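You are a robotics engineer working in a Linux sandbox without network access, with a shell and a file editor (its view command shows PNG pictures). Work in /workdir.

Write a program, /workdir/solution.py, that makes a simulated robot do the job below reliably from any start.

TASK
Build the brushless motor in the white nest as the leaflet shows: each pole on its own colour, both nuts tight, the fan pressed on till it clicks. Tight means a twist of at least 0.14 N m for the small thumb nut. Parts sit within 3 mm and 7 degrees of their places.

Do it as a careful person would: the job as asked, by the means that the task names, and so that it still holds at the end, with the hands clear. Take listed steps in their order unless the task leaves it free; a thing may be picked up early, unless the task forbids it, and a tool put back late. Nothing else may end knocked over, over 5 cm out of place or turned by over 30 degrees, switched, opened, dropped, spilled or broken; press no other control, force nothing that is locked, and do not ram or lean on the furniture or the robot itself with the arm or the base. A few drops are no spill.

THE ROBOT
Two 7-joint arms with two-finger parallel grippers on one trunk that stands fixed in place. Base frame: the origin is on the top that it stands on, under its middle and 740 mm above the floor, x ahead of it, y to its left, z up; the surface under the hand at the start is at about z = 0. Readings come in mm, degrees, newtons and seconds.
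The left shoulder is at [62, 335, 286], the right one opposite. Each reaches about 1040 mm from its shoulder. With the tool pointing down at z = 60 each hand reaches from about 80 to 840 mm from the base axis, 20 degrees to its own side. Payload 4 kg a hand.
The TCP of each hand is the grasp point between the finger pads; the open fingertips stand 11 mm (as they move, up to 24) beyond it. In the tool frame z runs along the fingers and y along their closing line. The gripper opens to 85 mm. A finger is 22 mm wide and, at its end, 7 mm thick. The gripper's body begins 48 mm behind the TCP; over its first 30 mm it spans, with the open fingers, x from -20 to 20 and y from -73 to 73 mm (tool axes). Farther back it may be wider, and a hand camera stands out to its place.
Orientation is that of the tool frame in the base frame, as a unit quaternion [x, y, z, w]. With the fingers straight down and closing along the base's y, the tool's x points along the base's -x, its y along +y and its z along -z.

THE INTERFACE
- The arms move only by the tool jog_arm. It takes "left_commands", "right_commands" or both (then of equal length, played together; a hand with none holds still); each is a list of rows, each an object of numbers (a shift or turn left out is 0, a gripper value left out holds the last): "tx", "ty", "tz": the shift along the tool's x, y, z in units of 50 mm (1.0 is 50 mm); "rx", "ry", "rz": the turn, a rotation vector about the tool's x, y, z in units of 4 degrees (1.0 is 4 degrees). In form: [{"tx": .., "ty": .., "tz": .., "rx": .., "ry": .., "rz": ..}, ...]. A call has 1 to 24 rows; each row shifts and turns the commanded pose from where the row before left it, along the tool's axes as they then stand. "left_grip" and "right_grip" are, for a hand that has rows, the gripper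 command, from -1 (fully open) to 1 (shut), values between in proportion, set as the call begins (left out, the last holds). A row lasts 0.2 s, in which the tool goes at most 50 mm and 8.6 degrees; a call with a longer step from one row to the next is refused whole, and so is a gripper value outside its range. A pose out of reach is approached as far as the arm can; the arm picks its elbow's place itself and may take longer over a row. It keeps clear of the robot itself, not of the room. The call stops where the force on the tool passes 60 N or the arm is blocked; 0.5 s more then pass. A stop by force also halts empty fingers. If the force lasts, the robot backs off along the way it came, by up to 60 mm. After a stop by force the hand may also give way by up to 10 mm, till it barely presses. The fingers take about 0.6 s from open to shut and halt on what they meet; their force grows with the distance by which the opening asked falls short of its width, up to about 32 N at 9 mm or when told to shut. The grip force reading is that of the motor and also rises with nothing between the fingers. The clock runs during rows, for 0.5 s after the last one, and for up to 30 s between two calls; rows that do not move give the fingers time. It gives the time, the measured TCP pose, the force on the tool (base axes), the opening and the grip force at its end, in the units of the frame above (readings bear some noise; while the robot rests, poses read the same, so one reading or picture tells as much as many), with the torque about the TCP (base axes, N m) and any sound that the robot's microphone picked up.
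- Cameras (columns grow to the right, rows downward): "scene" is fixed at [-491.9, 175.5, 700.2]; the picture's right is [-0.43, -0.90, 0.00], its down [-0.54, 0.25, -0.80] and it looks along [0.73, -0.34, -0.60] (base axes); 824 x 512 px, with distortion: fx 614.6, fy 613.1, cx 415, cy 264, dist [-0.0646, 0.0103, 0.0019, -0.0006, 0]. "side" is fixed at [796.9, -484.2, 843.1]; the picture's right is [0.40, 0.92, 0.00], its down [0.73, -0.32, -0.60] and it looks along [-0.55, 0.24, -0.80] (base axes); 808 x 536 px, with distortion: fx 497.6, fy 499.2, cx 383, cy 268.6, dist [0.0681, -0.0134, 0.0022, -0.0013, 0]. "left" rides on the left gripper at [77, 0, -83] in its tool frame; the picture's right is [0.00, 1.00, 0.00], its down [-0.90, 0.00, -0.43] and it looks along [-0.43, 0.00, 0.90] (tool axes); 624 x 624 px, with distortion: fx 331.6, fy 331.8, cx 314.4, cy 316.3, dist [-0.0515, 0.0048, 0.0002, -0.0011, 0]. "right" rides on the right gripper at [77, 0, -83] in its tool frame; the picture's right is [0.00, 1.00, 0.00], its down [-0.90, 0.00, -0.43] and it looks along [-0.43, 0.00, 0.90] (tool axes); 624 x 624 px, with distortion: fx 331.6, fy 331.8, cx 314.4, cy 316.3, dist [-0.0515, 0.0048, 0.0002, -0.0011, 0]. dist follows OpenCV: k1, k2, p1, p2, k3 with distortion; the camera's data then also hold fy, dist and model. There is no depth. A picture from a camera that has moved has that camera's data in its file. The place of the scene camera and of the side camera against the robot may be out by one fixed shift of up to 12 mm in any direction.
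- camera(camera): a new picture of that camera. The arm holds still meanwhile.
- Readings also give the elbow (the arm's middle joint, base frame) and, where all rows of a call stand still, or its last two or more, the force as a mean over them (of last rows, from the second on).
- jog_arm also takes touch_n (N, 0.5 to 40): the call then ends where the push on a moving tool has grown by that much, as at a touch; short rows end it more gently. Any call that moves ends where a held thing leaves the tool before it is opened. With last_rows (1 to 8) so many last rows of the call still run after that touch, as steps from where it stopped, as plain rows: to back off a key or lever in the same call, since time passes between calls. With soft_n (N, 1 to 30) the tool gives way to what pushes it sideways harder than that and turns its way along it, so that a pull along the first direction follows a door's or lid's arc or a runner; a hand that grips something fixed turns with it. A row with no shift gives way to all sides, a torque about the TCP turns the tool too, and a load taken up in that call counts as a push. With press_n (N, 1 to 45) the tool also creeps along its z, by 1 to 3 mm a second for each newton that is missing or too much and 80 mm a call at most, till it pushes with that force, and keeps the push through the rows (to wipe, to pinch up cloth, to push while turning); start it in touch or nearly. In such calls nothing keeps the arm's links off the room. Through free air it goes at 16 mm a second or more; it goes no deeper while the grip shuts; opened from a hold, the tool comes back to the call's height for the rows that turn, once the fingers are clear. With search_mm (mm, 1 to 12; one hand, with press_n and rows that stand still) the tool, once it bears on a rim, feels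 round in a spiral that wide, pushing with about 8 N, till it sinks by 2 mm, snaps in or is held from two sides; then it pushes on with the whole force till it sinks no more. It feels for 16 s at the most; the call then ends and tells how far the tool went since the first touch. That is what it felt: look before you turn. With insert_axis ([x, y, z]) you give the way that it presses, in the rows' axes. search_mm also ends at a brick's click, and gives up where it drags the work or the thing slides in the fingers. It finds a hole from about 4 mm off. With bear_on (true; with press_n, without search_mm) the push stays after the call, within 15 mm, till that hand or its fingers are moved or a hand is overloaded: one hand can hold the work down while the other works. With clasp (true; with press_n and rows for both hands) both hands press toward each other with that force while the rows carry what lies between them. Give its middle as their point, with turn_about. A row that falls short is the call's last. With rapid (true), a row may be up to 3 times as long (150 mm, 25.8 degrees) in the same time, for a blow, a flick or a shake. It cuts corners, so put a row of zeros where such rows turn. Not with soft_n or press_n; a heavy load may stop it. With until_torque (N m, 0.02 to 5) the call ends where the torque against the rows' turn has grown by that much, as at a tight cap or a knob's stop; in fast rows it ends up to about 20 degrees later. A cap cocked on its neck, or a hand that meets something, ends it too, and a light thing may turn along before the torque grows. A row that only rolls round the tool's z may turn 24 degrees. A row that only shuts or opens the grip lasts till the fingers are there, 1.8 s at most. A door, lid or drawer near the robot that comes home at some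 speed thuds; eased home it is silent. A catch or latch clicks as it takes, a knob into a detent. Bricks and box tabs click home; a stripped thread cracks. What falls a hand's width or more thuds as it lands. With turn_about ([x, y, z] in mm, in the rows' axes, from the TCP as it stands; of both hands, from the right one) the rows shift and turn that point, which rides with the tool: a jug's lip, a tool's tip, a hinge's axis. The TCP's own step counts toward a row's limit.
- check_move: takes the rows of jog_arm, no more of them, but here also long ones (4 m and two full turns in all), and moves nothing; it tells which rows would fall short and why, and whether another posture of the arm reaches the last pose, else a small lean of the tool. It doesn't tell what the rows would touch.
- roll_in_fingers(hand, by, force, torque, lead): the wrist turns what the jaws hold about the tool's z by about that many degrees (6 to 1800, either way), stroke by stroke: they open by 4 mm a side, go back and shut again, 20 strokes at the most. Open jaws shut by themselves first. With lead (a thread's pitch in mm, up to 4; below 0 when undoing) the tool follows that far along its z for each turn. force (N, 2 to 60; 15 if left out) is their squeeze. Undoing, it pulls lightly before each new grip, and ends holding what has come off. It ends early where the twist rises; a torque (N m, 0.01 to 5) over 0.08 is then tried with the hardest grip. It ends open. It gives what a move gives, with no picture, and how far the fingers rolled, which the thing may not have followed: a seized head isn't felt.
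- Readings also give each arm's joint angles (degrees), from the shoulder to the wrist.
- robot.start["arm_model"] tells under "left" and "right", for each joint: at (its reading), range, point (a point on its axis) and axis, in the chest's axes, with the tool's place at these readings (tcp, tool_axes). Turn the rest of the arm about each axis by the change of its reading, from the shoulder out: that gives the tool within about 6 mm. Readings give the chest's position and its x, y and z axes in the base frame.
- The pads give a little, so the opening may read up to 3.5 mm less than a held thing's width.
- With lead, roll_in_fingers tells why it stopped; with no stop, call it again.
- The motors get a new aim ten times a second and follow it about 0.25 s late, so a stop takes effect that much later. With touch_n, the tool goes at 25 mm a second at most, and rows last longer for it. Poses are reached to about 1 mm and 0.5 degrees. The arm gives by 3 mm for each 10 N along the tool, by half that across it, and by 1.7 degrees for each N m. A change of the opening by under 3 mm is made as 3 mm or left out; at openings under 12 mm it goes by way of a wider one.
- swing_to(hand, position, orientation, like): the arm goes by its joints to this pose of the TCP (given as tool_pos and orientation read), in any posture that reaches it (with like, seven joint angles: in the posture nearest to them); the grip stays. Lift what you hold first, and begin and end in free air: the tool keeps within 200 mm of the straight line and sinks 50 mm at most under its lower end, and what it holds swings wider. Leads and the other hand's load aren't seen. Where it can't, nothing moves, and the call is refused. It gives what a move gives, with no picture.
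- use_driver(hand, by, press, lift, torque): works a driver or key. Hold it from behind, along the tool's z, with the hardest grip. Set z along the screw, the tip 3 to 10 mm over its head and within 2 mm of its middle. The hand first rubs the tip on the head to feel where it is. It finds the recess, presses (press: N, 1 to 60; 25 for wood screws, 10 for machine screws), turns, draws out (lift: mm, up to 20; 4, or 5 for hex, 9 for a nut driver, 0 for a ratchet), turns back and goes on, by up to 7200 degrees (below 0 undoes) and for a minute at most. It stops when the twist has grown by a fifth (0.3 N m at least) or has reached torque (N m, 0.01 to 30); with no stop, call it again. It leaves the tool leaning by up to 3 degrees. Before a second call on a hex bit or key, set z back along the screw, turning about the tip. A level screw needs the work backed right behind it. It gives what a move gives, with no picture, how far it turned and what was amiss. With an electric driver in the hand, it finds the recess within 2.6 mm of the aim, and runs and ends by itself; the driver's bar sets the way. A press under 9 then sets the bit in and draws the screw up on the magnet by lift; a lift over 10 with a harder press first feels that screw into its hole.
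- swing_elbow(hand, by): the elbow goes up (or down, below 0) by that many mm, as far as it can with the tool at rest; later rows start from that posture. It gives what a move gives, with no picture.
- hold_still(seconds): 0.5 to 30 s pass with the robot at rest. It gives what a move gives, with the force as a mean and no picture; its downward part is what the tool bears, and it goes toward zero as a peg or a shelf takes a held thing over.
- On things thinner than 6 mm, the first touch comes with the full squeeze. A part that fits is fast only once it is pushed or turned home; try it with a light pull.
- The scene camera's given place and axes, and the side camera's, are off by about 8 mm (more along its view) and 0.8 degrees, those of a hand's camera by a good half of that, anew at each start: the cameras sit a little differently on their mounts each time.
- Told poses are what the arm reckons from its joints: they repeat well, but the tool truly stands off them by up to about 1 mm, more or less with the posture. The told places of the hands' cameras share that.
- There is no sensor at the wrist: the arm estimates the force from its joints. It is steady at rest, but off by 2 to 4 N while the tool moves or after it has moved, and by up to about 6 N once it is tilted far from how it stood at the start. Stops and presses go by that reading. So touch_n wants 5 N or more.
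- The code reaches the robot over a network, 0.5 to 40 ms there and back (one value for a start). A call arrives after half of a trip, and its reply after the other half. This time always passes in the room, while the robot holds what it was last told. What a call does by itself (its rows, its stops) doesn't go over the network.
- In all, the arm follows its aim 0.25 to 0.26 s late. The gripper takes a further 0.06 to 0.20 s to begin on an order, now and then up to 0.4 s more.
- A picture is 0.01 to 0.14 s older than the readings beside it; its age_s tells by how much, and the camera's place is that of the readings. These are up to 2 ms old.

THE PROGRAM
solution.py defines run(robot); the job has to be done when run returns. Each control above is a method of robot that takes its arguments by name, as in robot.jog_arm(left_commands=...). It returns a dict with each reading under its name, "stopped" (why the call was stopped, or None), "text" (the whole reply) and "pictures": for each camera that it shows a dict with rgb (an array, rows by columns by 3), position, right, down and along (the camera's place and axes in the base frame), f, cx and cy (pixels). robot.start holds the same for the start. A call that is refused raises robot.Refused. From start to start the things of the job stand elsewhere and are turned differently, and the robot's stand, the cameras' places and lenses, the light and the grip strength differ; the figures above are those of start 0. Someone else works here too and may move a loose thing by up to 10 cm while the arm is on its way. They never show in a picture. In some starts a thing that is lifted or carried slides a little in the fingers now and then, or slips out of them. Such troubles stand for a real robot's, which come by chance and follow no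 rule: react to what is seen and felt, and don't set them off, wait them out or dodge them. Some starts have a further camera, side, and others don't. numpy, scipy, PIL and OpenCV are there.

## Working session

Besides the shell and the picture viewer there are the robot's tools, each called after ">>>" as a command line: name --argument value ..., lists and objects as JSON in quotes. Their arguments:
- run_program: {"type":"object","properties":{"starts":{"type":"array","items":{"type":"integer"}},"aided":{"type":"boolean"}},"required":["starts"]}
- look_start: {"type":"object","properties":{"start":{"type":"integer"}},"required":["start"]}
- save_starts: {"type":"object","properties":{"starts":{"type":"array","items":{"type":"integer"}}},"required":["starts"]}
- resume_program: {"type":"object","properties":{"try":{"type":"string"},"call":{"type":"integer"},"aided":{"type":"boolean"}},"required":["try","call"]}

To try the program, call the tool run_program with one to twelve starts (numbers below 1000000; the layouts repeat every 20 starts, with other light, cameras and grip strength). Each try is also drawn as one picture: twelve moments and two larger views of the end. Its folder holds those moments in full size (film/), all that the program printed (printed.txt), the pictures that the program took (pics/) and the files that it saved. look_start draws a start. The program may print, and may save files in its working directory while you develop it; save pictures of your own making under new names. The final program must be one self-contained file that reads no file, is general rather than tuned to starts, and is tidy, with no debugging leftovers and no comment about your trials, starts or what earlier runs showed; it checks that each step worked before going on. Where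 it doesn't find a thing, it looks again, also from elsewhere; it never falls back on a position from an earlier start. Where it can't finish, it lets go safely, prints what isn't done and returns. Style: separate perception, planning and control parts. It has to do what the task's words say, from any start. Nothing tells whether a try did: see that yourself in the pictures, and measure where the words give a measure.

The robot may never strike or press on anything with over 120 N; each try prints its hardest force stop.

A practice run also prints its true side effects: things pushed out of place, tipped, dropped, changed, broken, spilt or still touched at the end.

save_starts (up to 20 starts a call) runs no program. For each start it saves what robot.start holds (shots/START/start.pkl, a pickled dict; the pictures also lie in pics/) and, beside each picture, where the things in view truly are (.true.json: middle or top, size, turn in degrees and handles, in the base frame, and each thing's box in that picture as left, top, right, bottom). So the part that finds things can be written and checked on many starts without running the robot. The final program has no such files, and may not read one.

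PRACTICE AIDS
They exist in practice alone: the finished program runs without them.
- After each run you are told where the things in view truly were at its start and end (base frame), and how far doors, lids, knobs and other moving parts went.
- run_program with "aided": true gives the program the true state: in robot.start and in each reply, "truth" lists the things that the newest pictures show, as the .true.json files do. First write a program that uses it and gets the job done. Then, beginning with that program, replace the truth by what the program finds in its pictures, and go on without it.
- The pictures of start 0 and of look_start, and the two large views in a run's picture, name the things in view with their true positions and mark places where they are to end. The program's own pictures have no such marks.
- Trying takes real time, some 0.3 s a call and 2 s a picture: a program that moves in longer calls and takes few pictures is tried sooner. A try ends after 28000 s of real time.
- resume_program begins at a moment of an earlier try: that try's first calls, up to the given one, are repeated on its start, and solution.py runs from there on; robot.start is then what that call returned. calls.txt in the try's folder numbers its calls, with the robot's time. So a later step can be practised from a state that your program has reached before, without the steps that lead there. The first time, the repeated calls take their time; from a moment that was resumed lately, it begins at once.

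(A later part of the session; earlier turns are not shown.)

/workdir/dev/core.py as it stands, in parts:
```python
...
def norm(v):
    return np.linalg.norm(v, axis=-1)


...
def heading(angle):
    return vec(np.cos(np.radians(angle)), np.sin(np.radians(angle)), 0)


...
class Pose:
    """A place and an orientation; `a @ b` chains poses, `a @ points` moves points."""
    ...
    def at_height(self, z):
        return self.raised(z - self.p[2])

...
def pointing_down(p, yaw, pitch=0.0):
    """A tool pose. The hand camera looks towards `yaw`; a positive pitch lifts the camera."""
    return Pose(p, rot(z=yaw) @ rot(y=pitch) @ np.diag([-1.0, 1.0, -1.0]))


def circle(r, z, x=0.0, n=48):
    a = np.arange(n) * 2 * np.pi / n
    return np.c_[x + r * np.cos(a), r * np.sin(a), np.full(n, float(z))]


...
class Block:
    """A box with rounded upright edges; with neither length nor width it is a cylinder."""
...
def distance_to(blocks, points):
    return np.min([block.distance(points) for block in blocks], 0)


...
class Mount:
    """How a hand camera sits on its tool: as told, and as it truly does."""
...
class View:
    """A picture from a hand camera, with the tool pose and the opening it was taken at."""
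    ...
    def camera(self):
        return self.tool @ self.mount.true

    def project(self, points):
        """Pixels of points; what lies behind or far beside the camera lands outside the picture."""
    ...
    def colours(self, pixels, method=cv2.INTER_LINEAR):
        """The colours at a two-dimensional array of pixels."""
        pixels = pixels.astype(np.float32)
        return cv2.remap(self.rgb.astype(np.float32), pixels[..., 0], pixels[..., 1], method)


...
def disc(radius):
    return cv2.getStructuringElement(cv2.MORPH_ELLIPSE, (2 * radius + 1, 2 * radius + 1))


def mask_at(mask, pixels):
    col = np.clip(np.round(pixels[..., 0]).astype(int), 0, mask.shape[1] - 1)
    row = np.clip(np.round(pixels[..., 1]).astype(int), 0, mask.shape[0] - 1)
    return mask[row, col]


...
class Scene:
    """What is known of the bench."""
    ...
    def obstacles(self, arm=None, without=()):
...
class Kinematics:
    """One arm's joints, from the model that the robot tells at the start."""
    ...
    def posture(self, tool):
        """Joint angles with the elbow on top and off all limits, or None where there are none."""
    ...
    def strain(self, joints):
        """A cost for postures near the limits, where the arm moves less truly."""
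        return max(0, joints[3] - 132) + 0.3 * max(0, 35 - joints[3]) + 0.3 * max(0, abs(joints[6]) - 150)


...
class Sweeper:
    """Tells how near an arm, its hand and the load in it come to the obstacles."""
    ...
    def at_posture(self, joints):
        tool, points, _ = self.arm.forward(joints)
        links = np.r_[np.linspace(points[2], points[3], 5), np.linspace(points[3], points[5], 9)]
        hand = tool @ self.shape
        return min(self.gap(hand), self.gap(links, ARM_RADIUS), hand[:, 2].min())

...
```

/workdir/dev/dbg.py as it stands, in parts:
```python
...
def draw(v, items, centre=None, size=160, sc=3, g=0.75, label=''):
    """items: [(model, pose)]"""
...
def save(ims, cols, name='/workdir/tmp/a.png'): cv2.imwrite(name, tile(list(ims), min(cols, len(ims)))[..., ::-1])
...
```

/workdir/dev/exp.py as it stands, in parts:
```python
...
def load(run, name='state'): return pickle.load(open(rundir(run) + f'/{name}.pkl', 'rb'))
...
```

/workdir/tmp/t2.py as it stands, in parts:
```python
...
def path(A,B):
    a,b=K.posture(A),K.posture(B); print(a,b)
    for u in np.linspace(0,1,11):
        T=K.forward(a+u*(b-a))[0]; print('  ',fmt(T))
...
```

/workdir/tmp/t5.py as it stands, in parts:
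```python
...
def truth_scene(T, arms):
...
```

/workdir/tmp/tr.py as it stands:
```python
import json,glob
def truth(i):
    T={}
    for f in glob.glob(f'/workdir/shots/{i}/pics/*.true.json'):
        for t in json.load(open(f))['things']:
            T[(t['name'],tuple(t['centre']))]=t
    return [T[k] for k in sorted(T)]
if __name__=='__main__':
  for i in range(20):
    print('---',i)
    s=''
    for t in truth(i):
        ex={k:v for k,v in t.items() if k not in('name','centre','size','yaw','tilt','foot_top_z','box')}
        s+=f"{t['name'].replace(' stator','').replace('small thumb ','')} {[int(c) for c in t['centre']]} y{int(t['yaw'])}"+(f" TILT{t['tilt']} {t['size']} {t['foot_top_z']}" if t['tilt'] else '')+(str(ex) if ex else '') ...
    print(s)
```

```bash
cd /workdir && for d in runs/028* runs/029*; do echo $d $(cut -c1-150 $d/log.txt | tr '\n' '|' | sed 's/tilt 0.00//g' | cut -c1-330); done
```

```text
runs/028_start60 right [ 318.08 -176.82 0. ] yaw 135.2 0.9992025518341308 [-2.34 -1.56 7.89] [-0.26 0.7 -0.1 ] t 52.3|left [ 318.07 -177.9 0. ] yaw 135.1 0.9081718618365627 [-0.18 -0.08 1.24] [-0.13 -0.37 -0.07] t 94.7|
runs/028_start61 right [299.83 -50.06 0. ] yaw 90.3 1.0 [-0.42 1.88 8.46] [-0.26 0.16 -0.54] t 52.4|left [298.84 -50.75 0. ] yaw 89.7 0.9975389663658737 [-4.23 -0.88 5.1 ] [-0.03 -0.03 0.19] t 95.2|
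runs/028_start62 right [299.74 -0.75 0. ] yaw 90.1 0.9991539763113367 [0.87 3.64 2.85] [-0.02 0.14 -0.07] t 52.9|left [301.11 0.07 0. ] yaw 89.9 0.9991220368744512 [ 2.51 -1.91 -3.92] [ 0.24 -0.24 0.11] t 95.9|
runs/028_start63 right [300.19 50.55 0. ] yaw 89.9 0.9923469387755102 [-3.78 0.79 0.22] [-0.02 0.35 -0.16] t 53.9|left [300.29 50.44 0. ] yaw 90.1 0.9965694682675815 [ 0.4 -6.02 0.02] [-0.3 -0.01 -0.39] t 97.4|
runs/028_start64 right [300.12 49.73 0. ] yaw 89.9 1.0 [-5.5 1.8 16.31] [0.22 0.23 0.4 ] t 53.4|left [300.31 49.66 0. ] yaw 89.9 1.0 [ 1.83 1.06 -1.52] [ 0.45 -0.38 0.26] t 97.1|
runs/028_start65 right [249.9 149.84 0. ] yaw 90.1 1.0 [ 2.64 -3.06 -4.96] [-0.16 -0.15 0.04] t 52.3|left [250.27 150.11 0. ] yaw 90.1 0.9965457685664939 [ 2.19 -0.13 -1.03] [-0.43 0.47 0.5 ] t 97.7|
runs/028_start66 right [300.2 50.39 0. ] yaw 90.1 1.0 [-4.6 -2.25 -1.16] [ 0.04 0.48 -0.43] t 52.4|left [299.25 49.64 0. ] yaw 90.0 0.9991708126036484 [ 0.18 -1.89 5.1 ] [-0.16 0.39 0.01] t 95.6|
runs/028_start67 right [300.26 50.08 0. ] yaw 90.0 1.0 [-5.43 1. 9.9 ] [-0.01 0.01 -0.68] t 53.4|left [300.16 50.01 0. ] yaw 90.0 0.9982253771073647 [ 4.54 -3.37 -5.26] [-0.07 -0.24 0.06] t 96.7|
runs/028_start68 right [299.73 50. 0. ] yaw 90.1 0.9983277591973244 [0.2 1.28 3.82] [-0.47 -0.09 0.28] t 52.8|left [300.3 50.17 0. ] yaw 90.1 0.9991197183098591 [-1.6 -1.97 -4.53] [-0.25 0.24 0.57] t 96.4|
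runs/028_start69 right [300.21 -50.54 0. ] yaw 89.9 0.9800865800865801 [-0.6 4.05 -0.62] [-0.47 -0.08 0.42] t 52.1|left [300.71 -49.85 0. ] yaw 90.1 0.9805481874447391 [-2.43 -4.07 -6.37] [ 0. -0.07 0.05] t 94.9|
runs/029_start70 right [300.06 -0.23 0. ] yaw 90.4 0.9983221476510067 [1.82 1.66 4.93] [-0.14 -0.68 -0.34] t 52.6|left [299.33 -0.08 0. ] yaw 89.9 0.9122486288848263 [ 4.85 -1.53 -11.26] [-1.25 0.15 -0.65] t 95.5|
runs/029_start71 right [299.63 49.76 0. ] yaw 90.0 1.0 [ 5.17 3.08 -4.58] [-0.07 -0.04 0.33] t 54.4|left [300.93 49.13 0. ] yaw 90.1 1.0 [-2.33 1.86 -0.14] [ 0.05 0.47 -0.27] t 97.5|
runs/029_start72 right [299.93 -50.14 0. ] yaw 89.6 0.9948892674616695 [-0.63 -0.19 1.31] [ 0.21 0.24 -0.02] t 52.4|left [299.85 -50.17 0. ] yaw 90.1 0.9849874895746455 [-1.38 -2.55 4.11] [-0.42 0.04 -0.25] t 95.6|
runs/029_start73 right [199.77 50.2 0. ] yaw 90.1 0.9729257641921397 [ 6.19 -0.2 -3.21] [ 0.01 -0.41 -0.27] t 53.4|left [200.3 49.73 0. ] yaw 90.1 0.9830508474576272 [-1.02 0.57 -0.53] [ 0.06 -0.24 0.52] t 96.7|
runs/029_start74 right [299.27 48.93 0. ] yaw 90.2 0.991701244813278 [ 6.82 -0.78 5.58] [ 0.72 -0.54 -0.29] t 52.8|left [300.63 49.55 0. ] yaw 89.8 0.9991474850809889 [0.46 0.37 1.13] [-0.11 -0.22 -0.1 ] t 95.7|
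runs/029_start75 right [250.44 0.32 0. ] yaw 90.0 0.9803395889186773 [ 5.42 -1.72 -7.69] [ 0.39 -0.35 -0.63] t 52.4|left [249.61 -0.66 0. ] yaw 89.7 0.9974704890387859 [0.66 2.62 0.34] [ 0.03 -0.04 -0.14] t 95.3|
runs/029_start76 right [176.96 35.41 0. ] yaw 44.9 0.9958368026644463 [4.65 2. 3.33] [ 0.12 -0.07 -0.53] t 52.3|left [176.7 35.52 0. ] yaw 44.8 1.0 [ 7.93 -3.16 -15.39] [-0.2 -0.02 0.44] t 99.3|
runs/029_start77 right [249.81 99.73 0. ] yaw 89.8 1.0 [ 7.55 1.54 -3.5 ] [-0.37 -0.27 -0.13] t 52.7|left [250.13 99.72 0. ] yaw 90.1 1.0 [ 3.93 -1.88 -0.18] [-0.15 -0.45 -0.61] t 97.4|
runs/029_start78 right [300.14 -49.97 0. ] yaw 89.8 1.0 [-5.66 -3.88 1.71] [-0.14 -0.05 0.14] t 53.0|left [300.3 -49.34 0. ] yaw 90.0 1.0 [-4.15 -3.51 0.93] [ 0.54 0.06 -0.02] t 96.1|
runs/029_start79 right [300.59 50.46 0. ] yaw 90.1 0.9130060292850991 [-3.29 -1.61 -2.79] [ 0.22 -0.59 -0.25] t 51.5|left [300.17 50.33 0. ] yaw 90.1 0.9991228070175439 [-0.52 0.72 -4.28] [ 0.23 -0.2 0.15] t 94.6|
```

```bash
cd /workdir && cat > dev/off.py <<'E'
import sys; sys.path.insert(0,'/workdir/dev'); sys.path.insert(0,'/workdir/tmp')
from dbg import *
from tr import truth
from t5 import kind_of, truth_scene
def load_raw(n, calibrated=True):
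    d = pickle.load(open(glob.glob(f'/workdir/runs/02[89]_start{n}')[0] + '/raw.pkl', 'rb'))
    M = {}
    for s, (p, R, p2, R2) in d['mounts'].items():
        M[s] = Mount(Pose(p, R))
        if calibrated: M[s].true = Pose(p2, R2)
    V = []
    for r in d['raw']:
        pic = dict(rgb=r['rgb'], f=r['lens'][0,0], fy=r['lens'][1,1], cx=r['lens'][0,2], cy=r['lens'][1,2], dist=r['dist'], position=[0,0,0], right=[1,0,0], down=[0,1,0], along=[0,0,1])
        v = View(pic, M[r['side']], Pose(r['p'], r['R']), r['opening']); v.tag = r['tag']; v.side = r['side']; V.append(v)
    arms = [Kinematics(d['start'], k) for k in ('left', 'right')]
    return V, truth_scene(truth(n % 20), arms), d, arms
E
cat > tmp/u1.py <<'E'
import sys; sys.path.insert(0,'/workdir/dev')
from off import *
V,sc,d,arms=load_raw(int(sys.argv[1]))
save([cv2.resize(v.rgb[::-1,::-1],(400,400),interpolation=cv2.INTER_AREA) for v in V if v.tag=='survey'],5)
E
python3 tmp/u1.py 64
```

```text
(no output)
```

View /workdir/tmp/a.png

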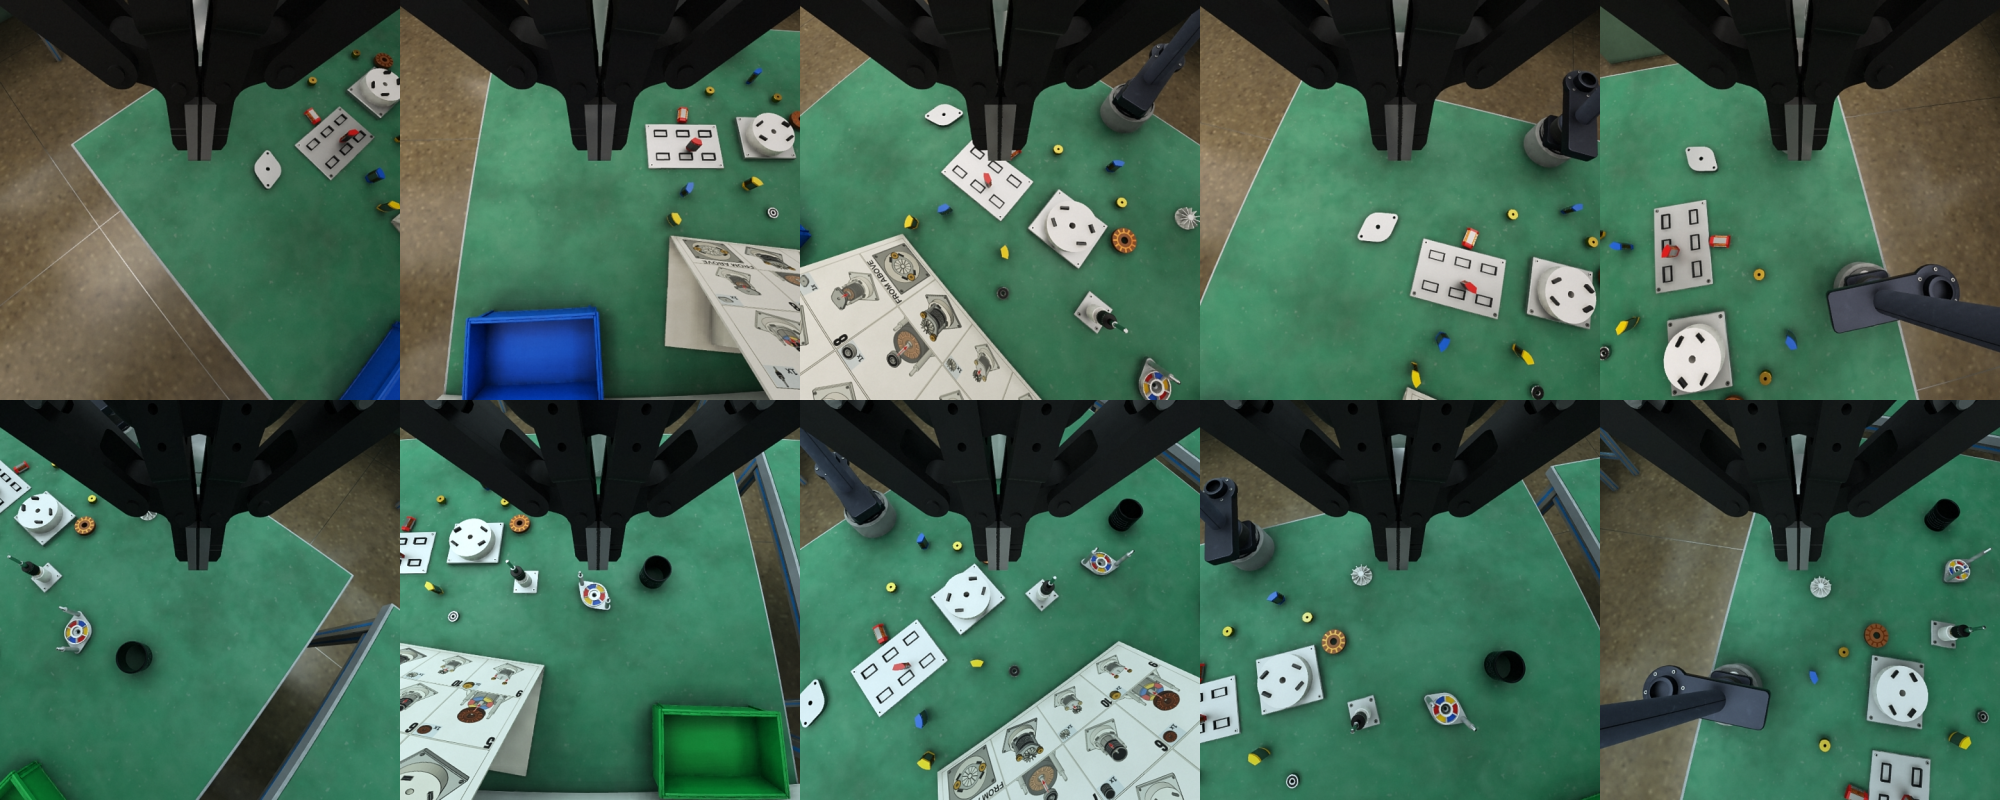

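```bash
cd /workdir && cat > tmp/u2.py <<'E'
import sys; sys.path.insert(0,'/workdir/dev')
from off import *
ims=[]
for n in map(int,sys.argv[1:]):
  V,sc,d,arms=load_raw(n)
  S=[v for v in V if v.tag=='survey']
  seen=set(); things=[]
  for t in sorted(sc.loose,key=lambda t:t.stands):
    k=(t.kind.name,t.stands)
    if k not in seen: seen.add(k); things.append(t)
  things=things[:12]
  rows=[[],[]]
  for t in things:
    ok=[v for v in S if mask_at(v.clear,v.project(t.points)).all()]
    ok.sort(key=lambda v:norm(v.camera.p-t.middle))
    for r,v in zip(rows,(ok[0],ok[-1])): r.append(draw(v,[],centre=t.middle,size=55,sc=3,g=1,label=f'{len(ok)}'))
  for r in rows:
    while len(r)<12: r.append(np.zeros_like(r[0]))
    ims+=r
save(ims,12)
E
python3 tmp/u2.py 63 71 77
```

```text
Traceback (most recent call last):
  File "/workdir/tmp/u2.py", line 16, in <module>
    for r,v in zip(rows,(ok[0],ok[-1])): r.append(draw(v,[],centre=t.middle,size=55,sc=3,g=1,label=f'{len(ok)}'))
                         ~~^^^
IndexError: list index out of range
```

View /workdir/tmp/a.png

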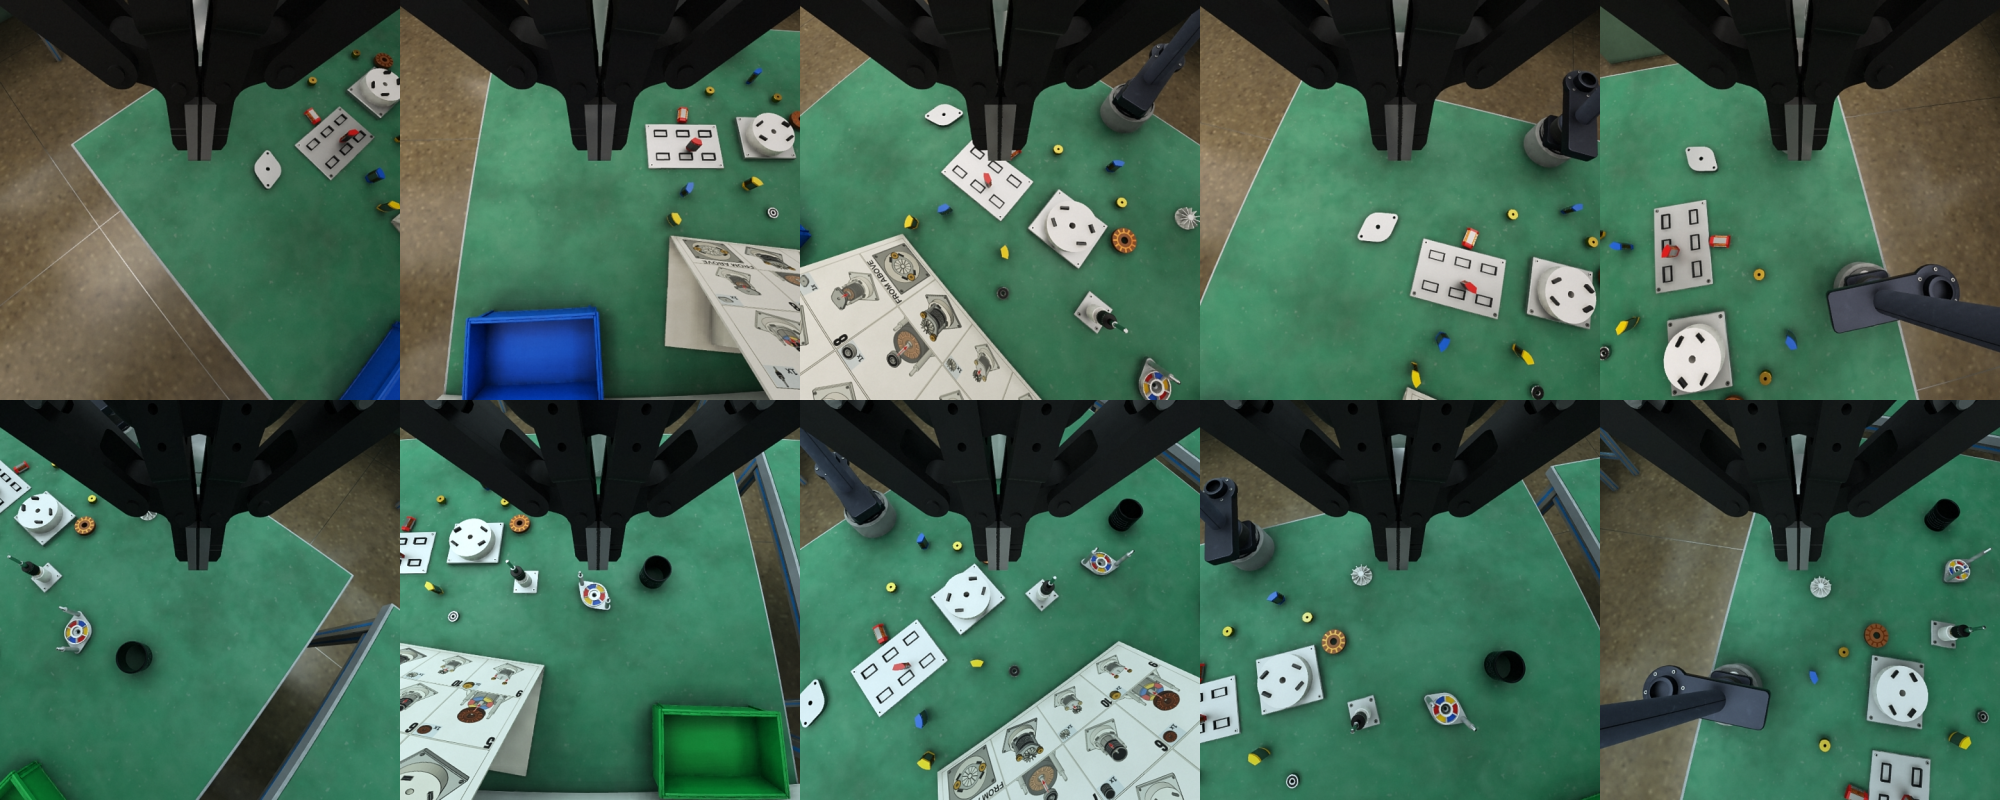

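```bash
cd /workdir && cat > tmp/u3.py <<'E'
import sys; sys.path.insert(0,'/workdir/dev')
from off import *
for n in range(60,80):
  V,sc,d,arms=load_raw(n)
  S=[v for v in V if v.tag=='survey']
  out=''
  def vis(v,t):
    if mask_at(v.clear,v.project(t.points)).mean()<.9: return False
    ray=np.linspace(v.camera.p,t.middle,80)
    return distance_to(MAST_BLOCKS+[LEAFLET_BLOCK.at(sc.leaflet)],ray).min()>0
  for t in sc.loose:
    k=sum(vis(v,t) for v in S)
    if k<2: out+=f' {t.kind.name}{t.pose.p[:2].astype(int)}:{k}'
  print(n,out)
E
python3 tmp/u3.py; sed -i 's/ok=\[v for v in S if mask_at(v.clear,v.project(t.points)).all()\]/ok=[v for v in S if mask_at(v.clear,v.project(t.points)).mean()>.8] or S/' tmp/u2.py; python3 tmp/u2.py 63 71 77
```

```text
60 
61 
62  red pole[ 141 -343]:0
63  thumb nut[ 150 -317]:1
64 
65 
66 
67 
68 
69  thumb nut[ 199 -362]:1
70 
71  housing[171 333]:0
72 
73  fan[-25 273]:1 red pole[  25 -260]:0
74 
75 
76  rear flange[-129 -244]:1 red pole[-85  38]:1
77 
78 
79 
```

```bash
cd /workdir && cat > tmp/u4.py <<'E'
import sys; sys.path.insert(0,'/workdir/dev')
from off import *
V,sc,d,arms=load_raw(62)
v0=V[0]
xs,ys=np.meshgrid(np.arange(-160,640,20.),np.arange(-600,601,20.))
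G=np.c_[xs.ravel(),ys.ravel(),np.full(xs.size,8.)]
obst=MAST_BLOCKS+[Block(50,0,340,pose=Pose(a.shoulder*(1,1,0))) for a in arms]
keep=(distance_to(obst[:2]+obst[-2:],G)>15)&(norm(G[:,:2]-(150,0))<640)
G=G[keep]
wt=np.where((G[:,0]<20)|(np.abs(G[:,1])>520),0.25,1.0)
def cover(arm,r,az,turn,pitch):
    a=az*arm.sign
    P=pointing_down(arm.shoulder+r*heading(a),a+180+turn*arm.sign,pitch).at_height(340)
    q=arm.posture(P)
    if q is None or arm.strain(q)>2: return None
    if Sweeper(arm,Scene([a.shoulder for a in arms]).obstacles(arm),0).at_posture(q)<40: return None
    v0.tool=P; ok=mask_at(clear,v0.project(G))
    rays=np.linspace(v0.camera.p,G,40)
    ok&=distance_to(obst,rays).min(0)>0
    dist=norm(G-v0.camera.p)
    return ok*np.clip((720-dist)/150,0,1)
clear=cv2.erode(v0.clear.astype(np.uint8),disc(18))>0
C={}
for r in (200,260,330,420,500):
  for az in range(-120,101,20):
    for turn in (0,-60,60,-90,90):
      for pitch in (10,):
        c=[cover(a,r,az,turn,pitch) for a in arms]
        if all(x is not None for x in c): C[(r,az,turn,pitch)]=c[0]+c[1]
print(len(C))
def val(S):
    n=sum(C[k] for k in S); return (wt*(np.minimum(n,1)*4+np.minimum(n,2)*2+np.minimum(n,3)*.5)).sum()/wt.sum()/9.5
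for N in (6,7):
  S=[]
  for _ in range(N): S.append(max(C,key=lambda k:val(S+[k])))
  for it in range(4):
    for i in range(N): S[i]=max(C,key=lambda k:val(S[:i]+S[i+1:]+[k]))
  n=sum(C[k] for k in S)
  print(sorted(S,key=lambda k:-k[1]),val(S),(n[wt==1]<1).sum(),(n[wt==1]<2).sum(),(n<1).sum(),len(n))
  print(G[(n<1.5)&(G[:,1]>0)&(wt==1)][:,:2].astype(int).tolist())
E
python3 tmp/u4.py
```

```text
265
[(200, 40, 60, 10), (200, 20, 60, 10), (200, -20, -60, 10), (260, -20, 90, 10), (260, -60, -60, 10), (200, -120, -90, 10)] 0.997628909198451 0 1 0 2220
[]
[(200, 40, 60, 10), (200, 0, 90, 10), (260, 0, 60, 10), (200, -20, -60, 10), (420, -40, -90, 10), (500, -100, -90, 10), (200, -120, -90, 10)] 0.9990731109828105 0 0 0 2220
[]
```

View /workdir/tmp/a.png

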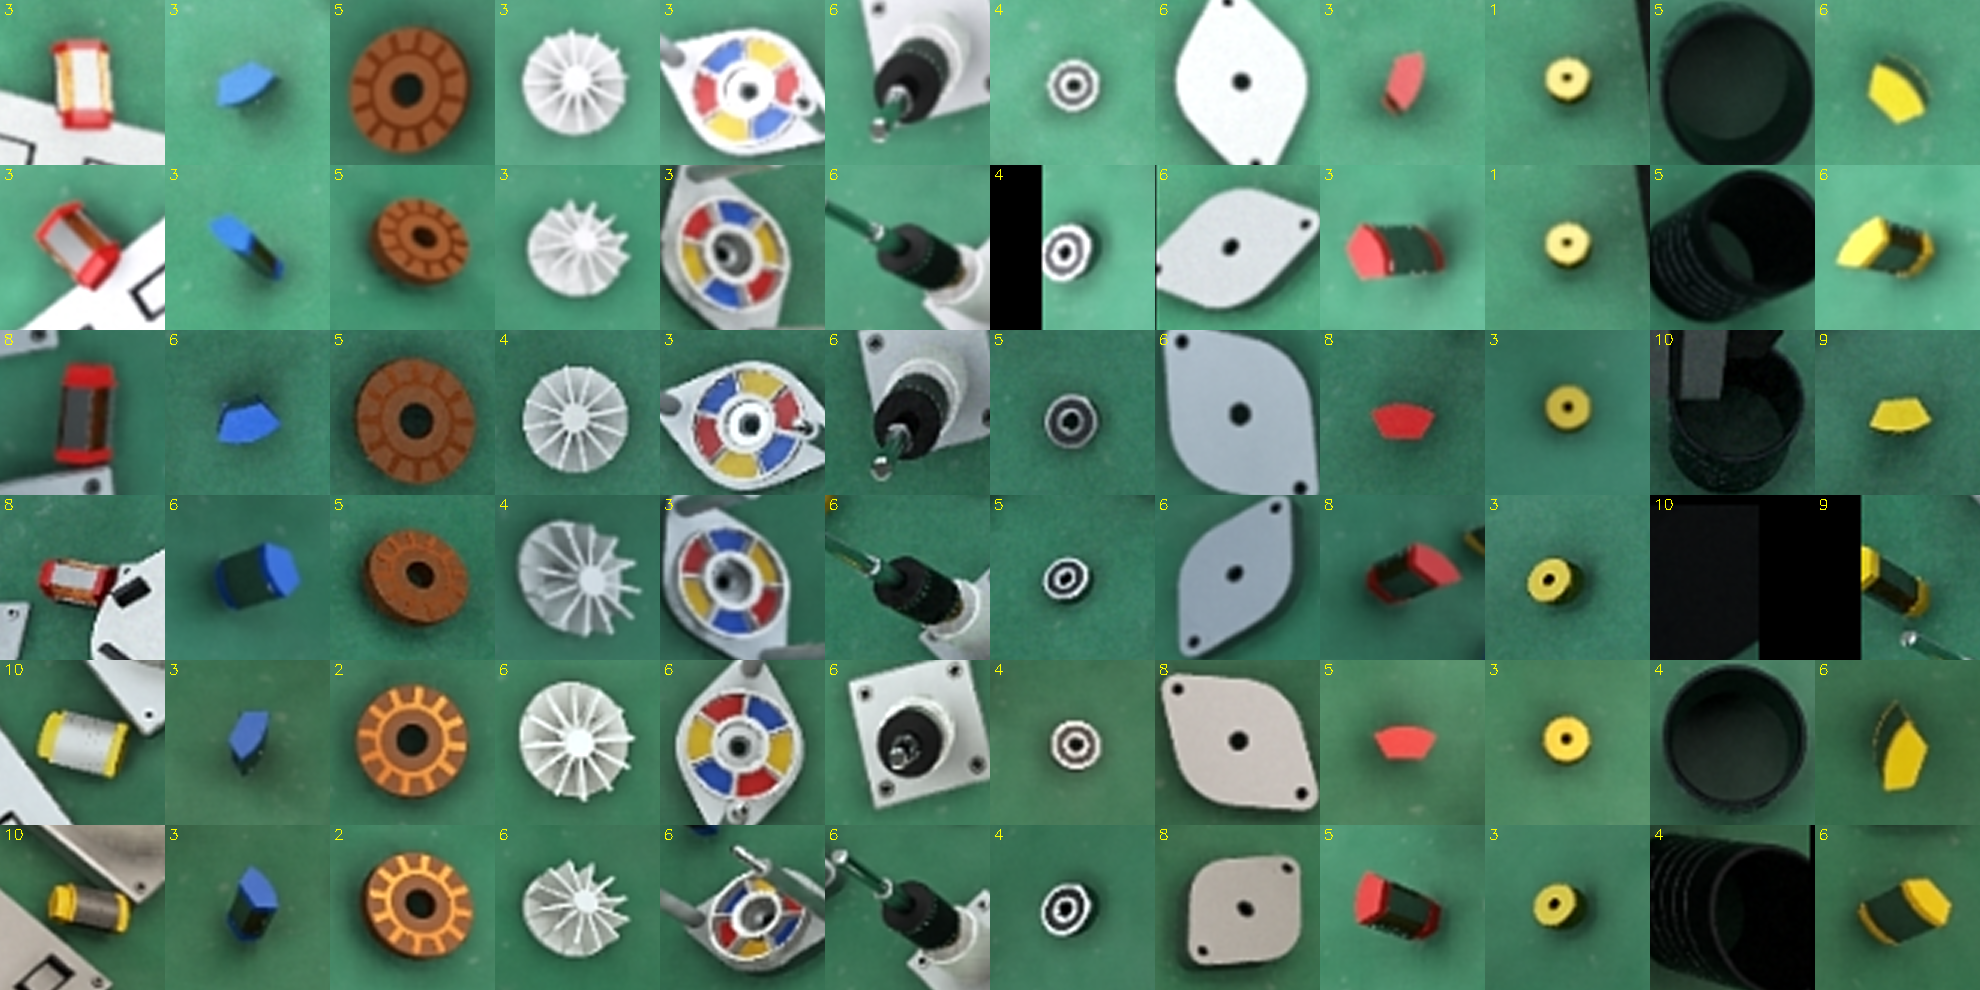

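```bash
cd /workdir && cat > tmp/u5.py <<'E'
import sys; sys.path.insert(0,'/workdir/dev')
from off import *
import collections
D=collections.defaultdict(list); dists=[]
for n in range(60,80):
  V,sc,d,arms=load_raw(n)
  S=[v for v in V if v.tag=='survey']
  for v in S:
    dists.append([*v.dist,v.lens[0,0],v.rgb.shape[0],v.rgb.shape[1]])
    def add(name,P):
        if not mask_at(v.clear,v.project(P)).all(): return
        if distance_to(MAST_BLOCKS+[LEAFLET_BLOCK.at(sc.leaflet)],np.linspace(v.camera.p,P.mean(0),80)).min()<25: return
        c=np.median(v.colours(v.project(P)[None])[0],0)
        D[name].append(c)
    for t in sc.loose:
        if not t.stands: continue
        k=t.kind
        if 'pole' in k.name: add(k.name,t.pose@circle(2,36,n=8)); 
        if k is NUT: add('nut',t.pose@circle(6.5,13,n=8)); add('mat',t.pose@circle(30,0,n=16))
        if k is RING: add('ring',t.pose@circle(11,11,n=12)); add('tabs',t.pose@circle(21.5,11,n=12))
        if k is FAN: add('fan',t.pose@circle(14,6,n=16))
        if k is REAR_FLANGE: add('rear',t.pose@circle(14,9,n=16)); add('mat',t.pose@circle(60,0,n=16))
        if k is HOUSING: add('hous rim',t.pose@circle(27,47,n=16)); add('hous in',t.pose@circle(10,47,n=16)); add('mat shade',t.pose@circle(36,0,n=16))
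        if k is BEARING: add('seal',t.pose@circle(7.3,7,n=16))
        if k is ROTOR: add('magnet',t.pose@circle(8,56,n=16))
        if k is FRONT_FLANGE:
            for a in (30,90,150): add(f'pocket{a}',t.pose@np.array([18*heading(a+b)+8*UP for b in (-8,0,8,172,180,188)]))
    add('nest',sc.nest@circle(14,32,n=12))
dists=np.array(dists); print(dists.min(0),dists.max(0))
for k,c in D.items():
    hsv=cv2.cvtColor(np.array(c,np.float32)[None]/255,cv2.COLOR_RGB2HSV)[0]; hsv[:,0]=(hsv[:,0]+40)%360-40
    p=np.percentile(hsv,[0,2,50,98,100],axis=0)
    print(f'{k:12s}{len(c):4d} H',p[:,0].round(),'S',p[:,1],'V',p[:,2])
E
python3 tmp/u5.py
```

```text
[ -0.05   0.     0.    -0.     0.   331.6  624.   624.  ] [ -0.05   0.     0.    -0.     0.   331.6  624.   624.  ]
blue pole    221 H [203. 210. 219. 222. 223.] S [0.4  0.49 0.69 0.87 0.88] V [0.58 0.67 0.81 1.   1.  ]
magnet       123 H [ 11.  26. 123. 214. 243.] S [0.02 0.03 0.12 0.38 0.45] V [0.06 0.07 0.17 0.36 0.39]
seal         110 H [-35.  -4.  89. 214. 234.] S [0.   0.01 0.07 0.22 0.23] V [0.1  0.11 0.36 0.75 0.84]
red pole     172 H [-10.  -4.   1.   4.   5.] S [0.39 0.51 0.72 0.88 0.9 ] V [0.64 0.7  0.81 1.   1.  ]
nut          193 H [37. 39. 51. 64. 66.] S [0.02 0.22 0.63 0.81 0.81] V [0.24 0.35 0.83 1.   1.  ]
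mat          253 H [135. 137. 148. 162. 163.] S [0.37 0.4  0.47 0.55 0.56] V [0.35 0.37 0.48 0.79 0.92]
yellow pole  202 H [48. 49. 53. 61. 62.] S [0.38 0.49 0.77 0.96 0.97] V [0.69 0.76 0.87 1.   1.  ]
nest         161 H [-34. -24.  59. 269. 308.] S [0.   0.   0.03 0.1  0.11] V [0.75 0.8  0.92 1.   1.  ]
rear         106 H [-25. -13. 180. 282. 294.] S [0.   0.   0.04 0.15 0.18] V [0.48 0.55 0.82 1.   1.  ]
ring         104 H [19. 20. 23. 28. 28.] S [0.49 0.53 0.66 0.75 0.76] V [0.37 0.43 0.57 0.87 0.91]
tabs          99 H [20. 21. 25. 37. 39.] S [0.39 0.44 0.65 0.81 0.87] V [0.26 0.35 0.58 0.95 0.98]
fan           79 H [ 10.  20.  64. 206. 212.] S [0.   0.01 0.06 0.16 0.17] V [0.47 0.51 0.66 0.97 0.99]
pocket30      98 H [-26.  -4.   1.  27.  33.] S [0.07 0.09 0.67 0.88 0.9 ] V [0.45 0.47 0.65 0.97 1.  ]
pocket90     101 H [28. 38. 47. 60. 90.] S [0.05 0.08 0.71 0.92 0.95] V [0.54 0.59 0.77 1.   1.  ]
pocket150     96 H [ 36. 208. 223. 231. 236.] S [0.01 0.04 0.61 0.86 0.86] V [0.36 0.44 0.62 0.94 1.  ]
hous in       77 H [ 93. 114. 150. 188. 195.] S [0.28 0.28 0.51 0.74 0.83] V [0.   0.01 0.02 0.18 0.22]
mat shade     80 H [134. 137. 148. 160. 166.] S [0.39 0.4  0.47 0.56 0.58] V [0.22 0.22 0.3  0.49 0.53]
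hous rim      71 H [125. 138. 156. 192. 196.] S [0.13 0.16 0.37 0.58 0.6 ] V [0.04 0.06 0.12 0.23 0.31]
```

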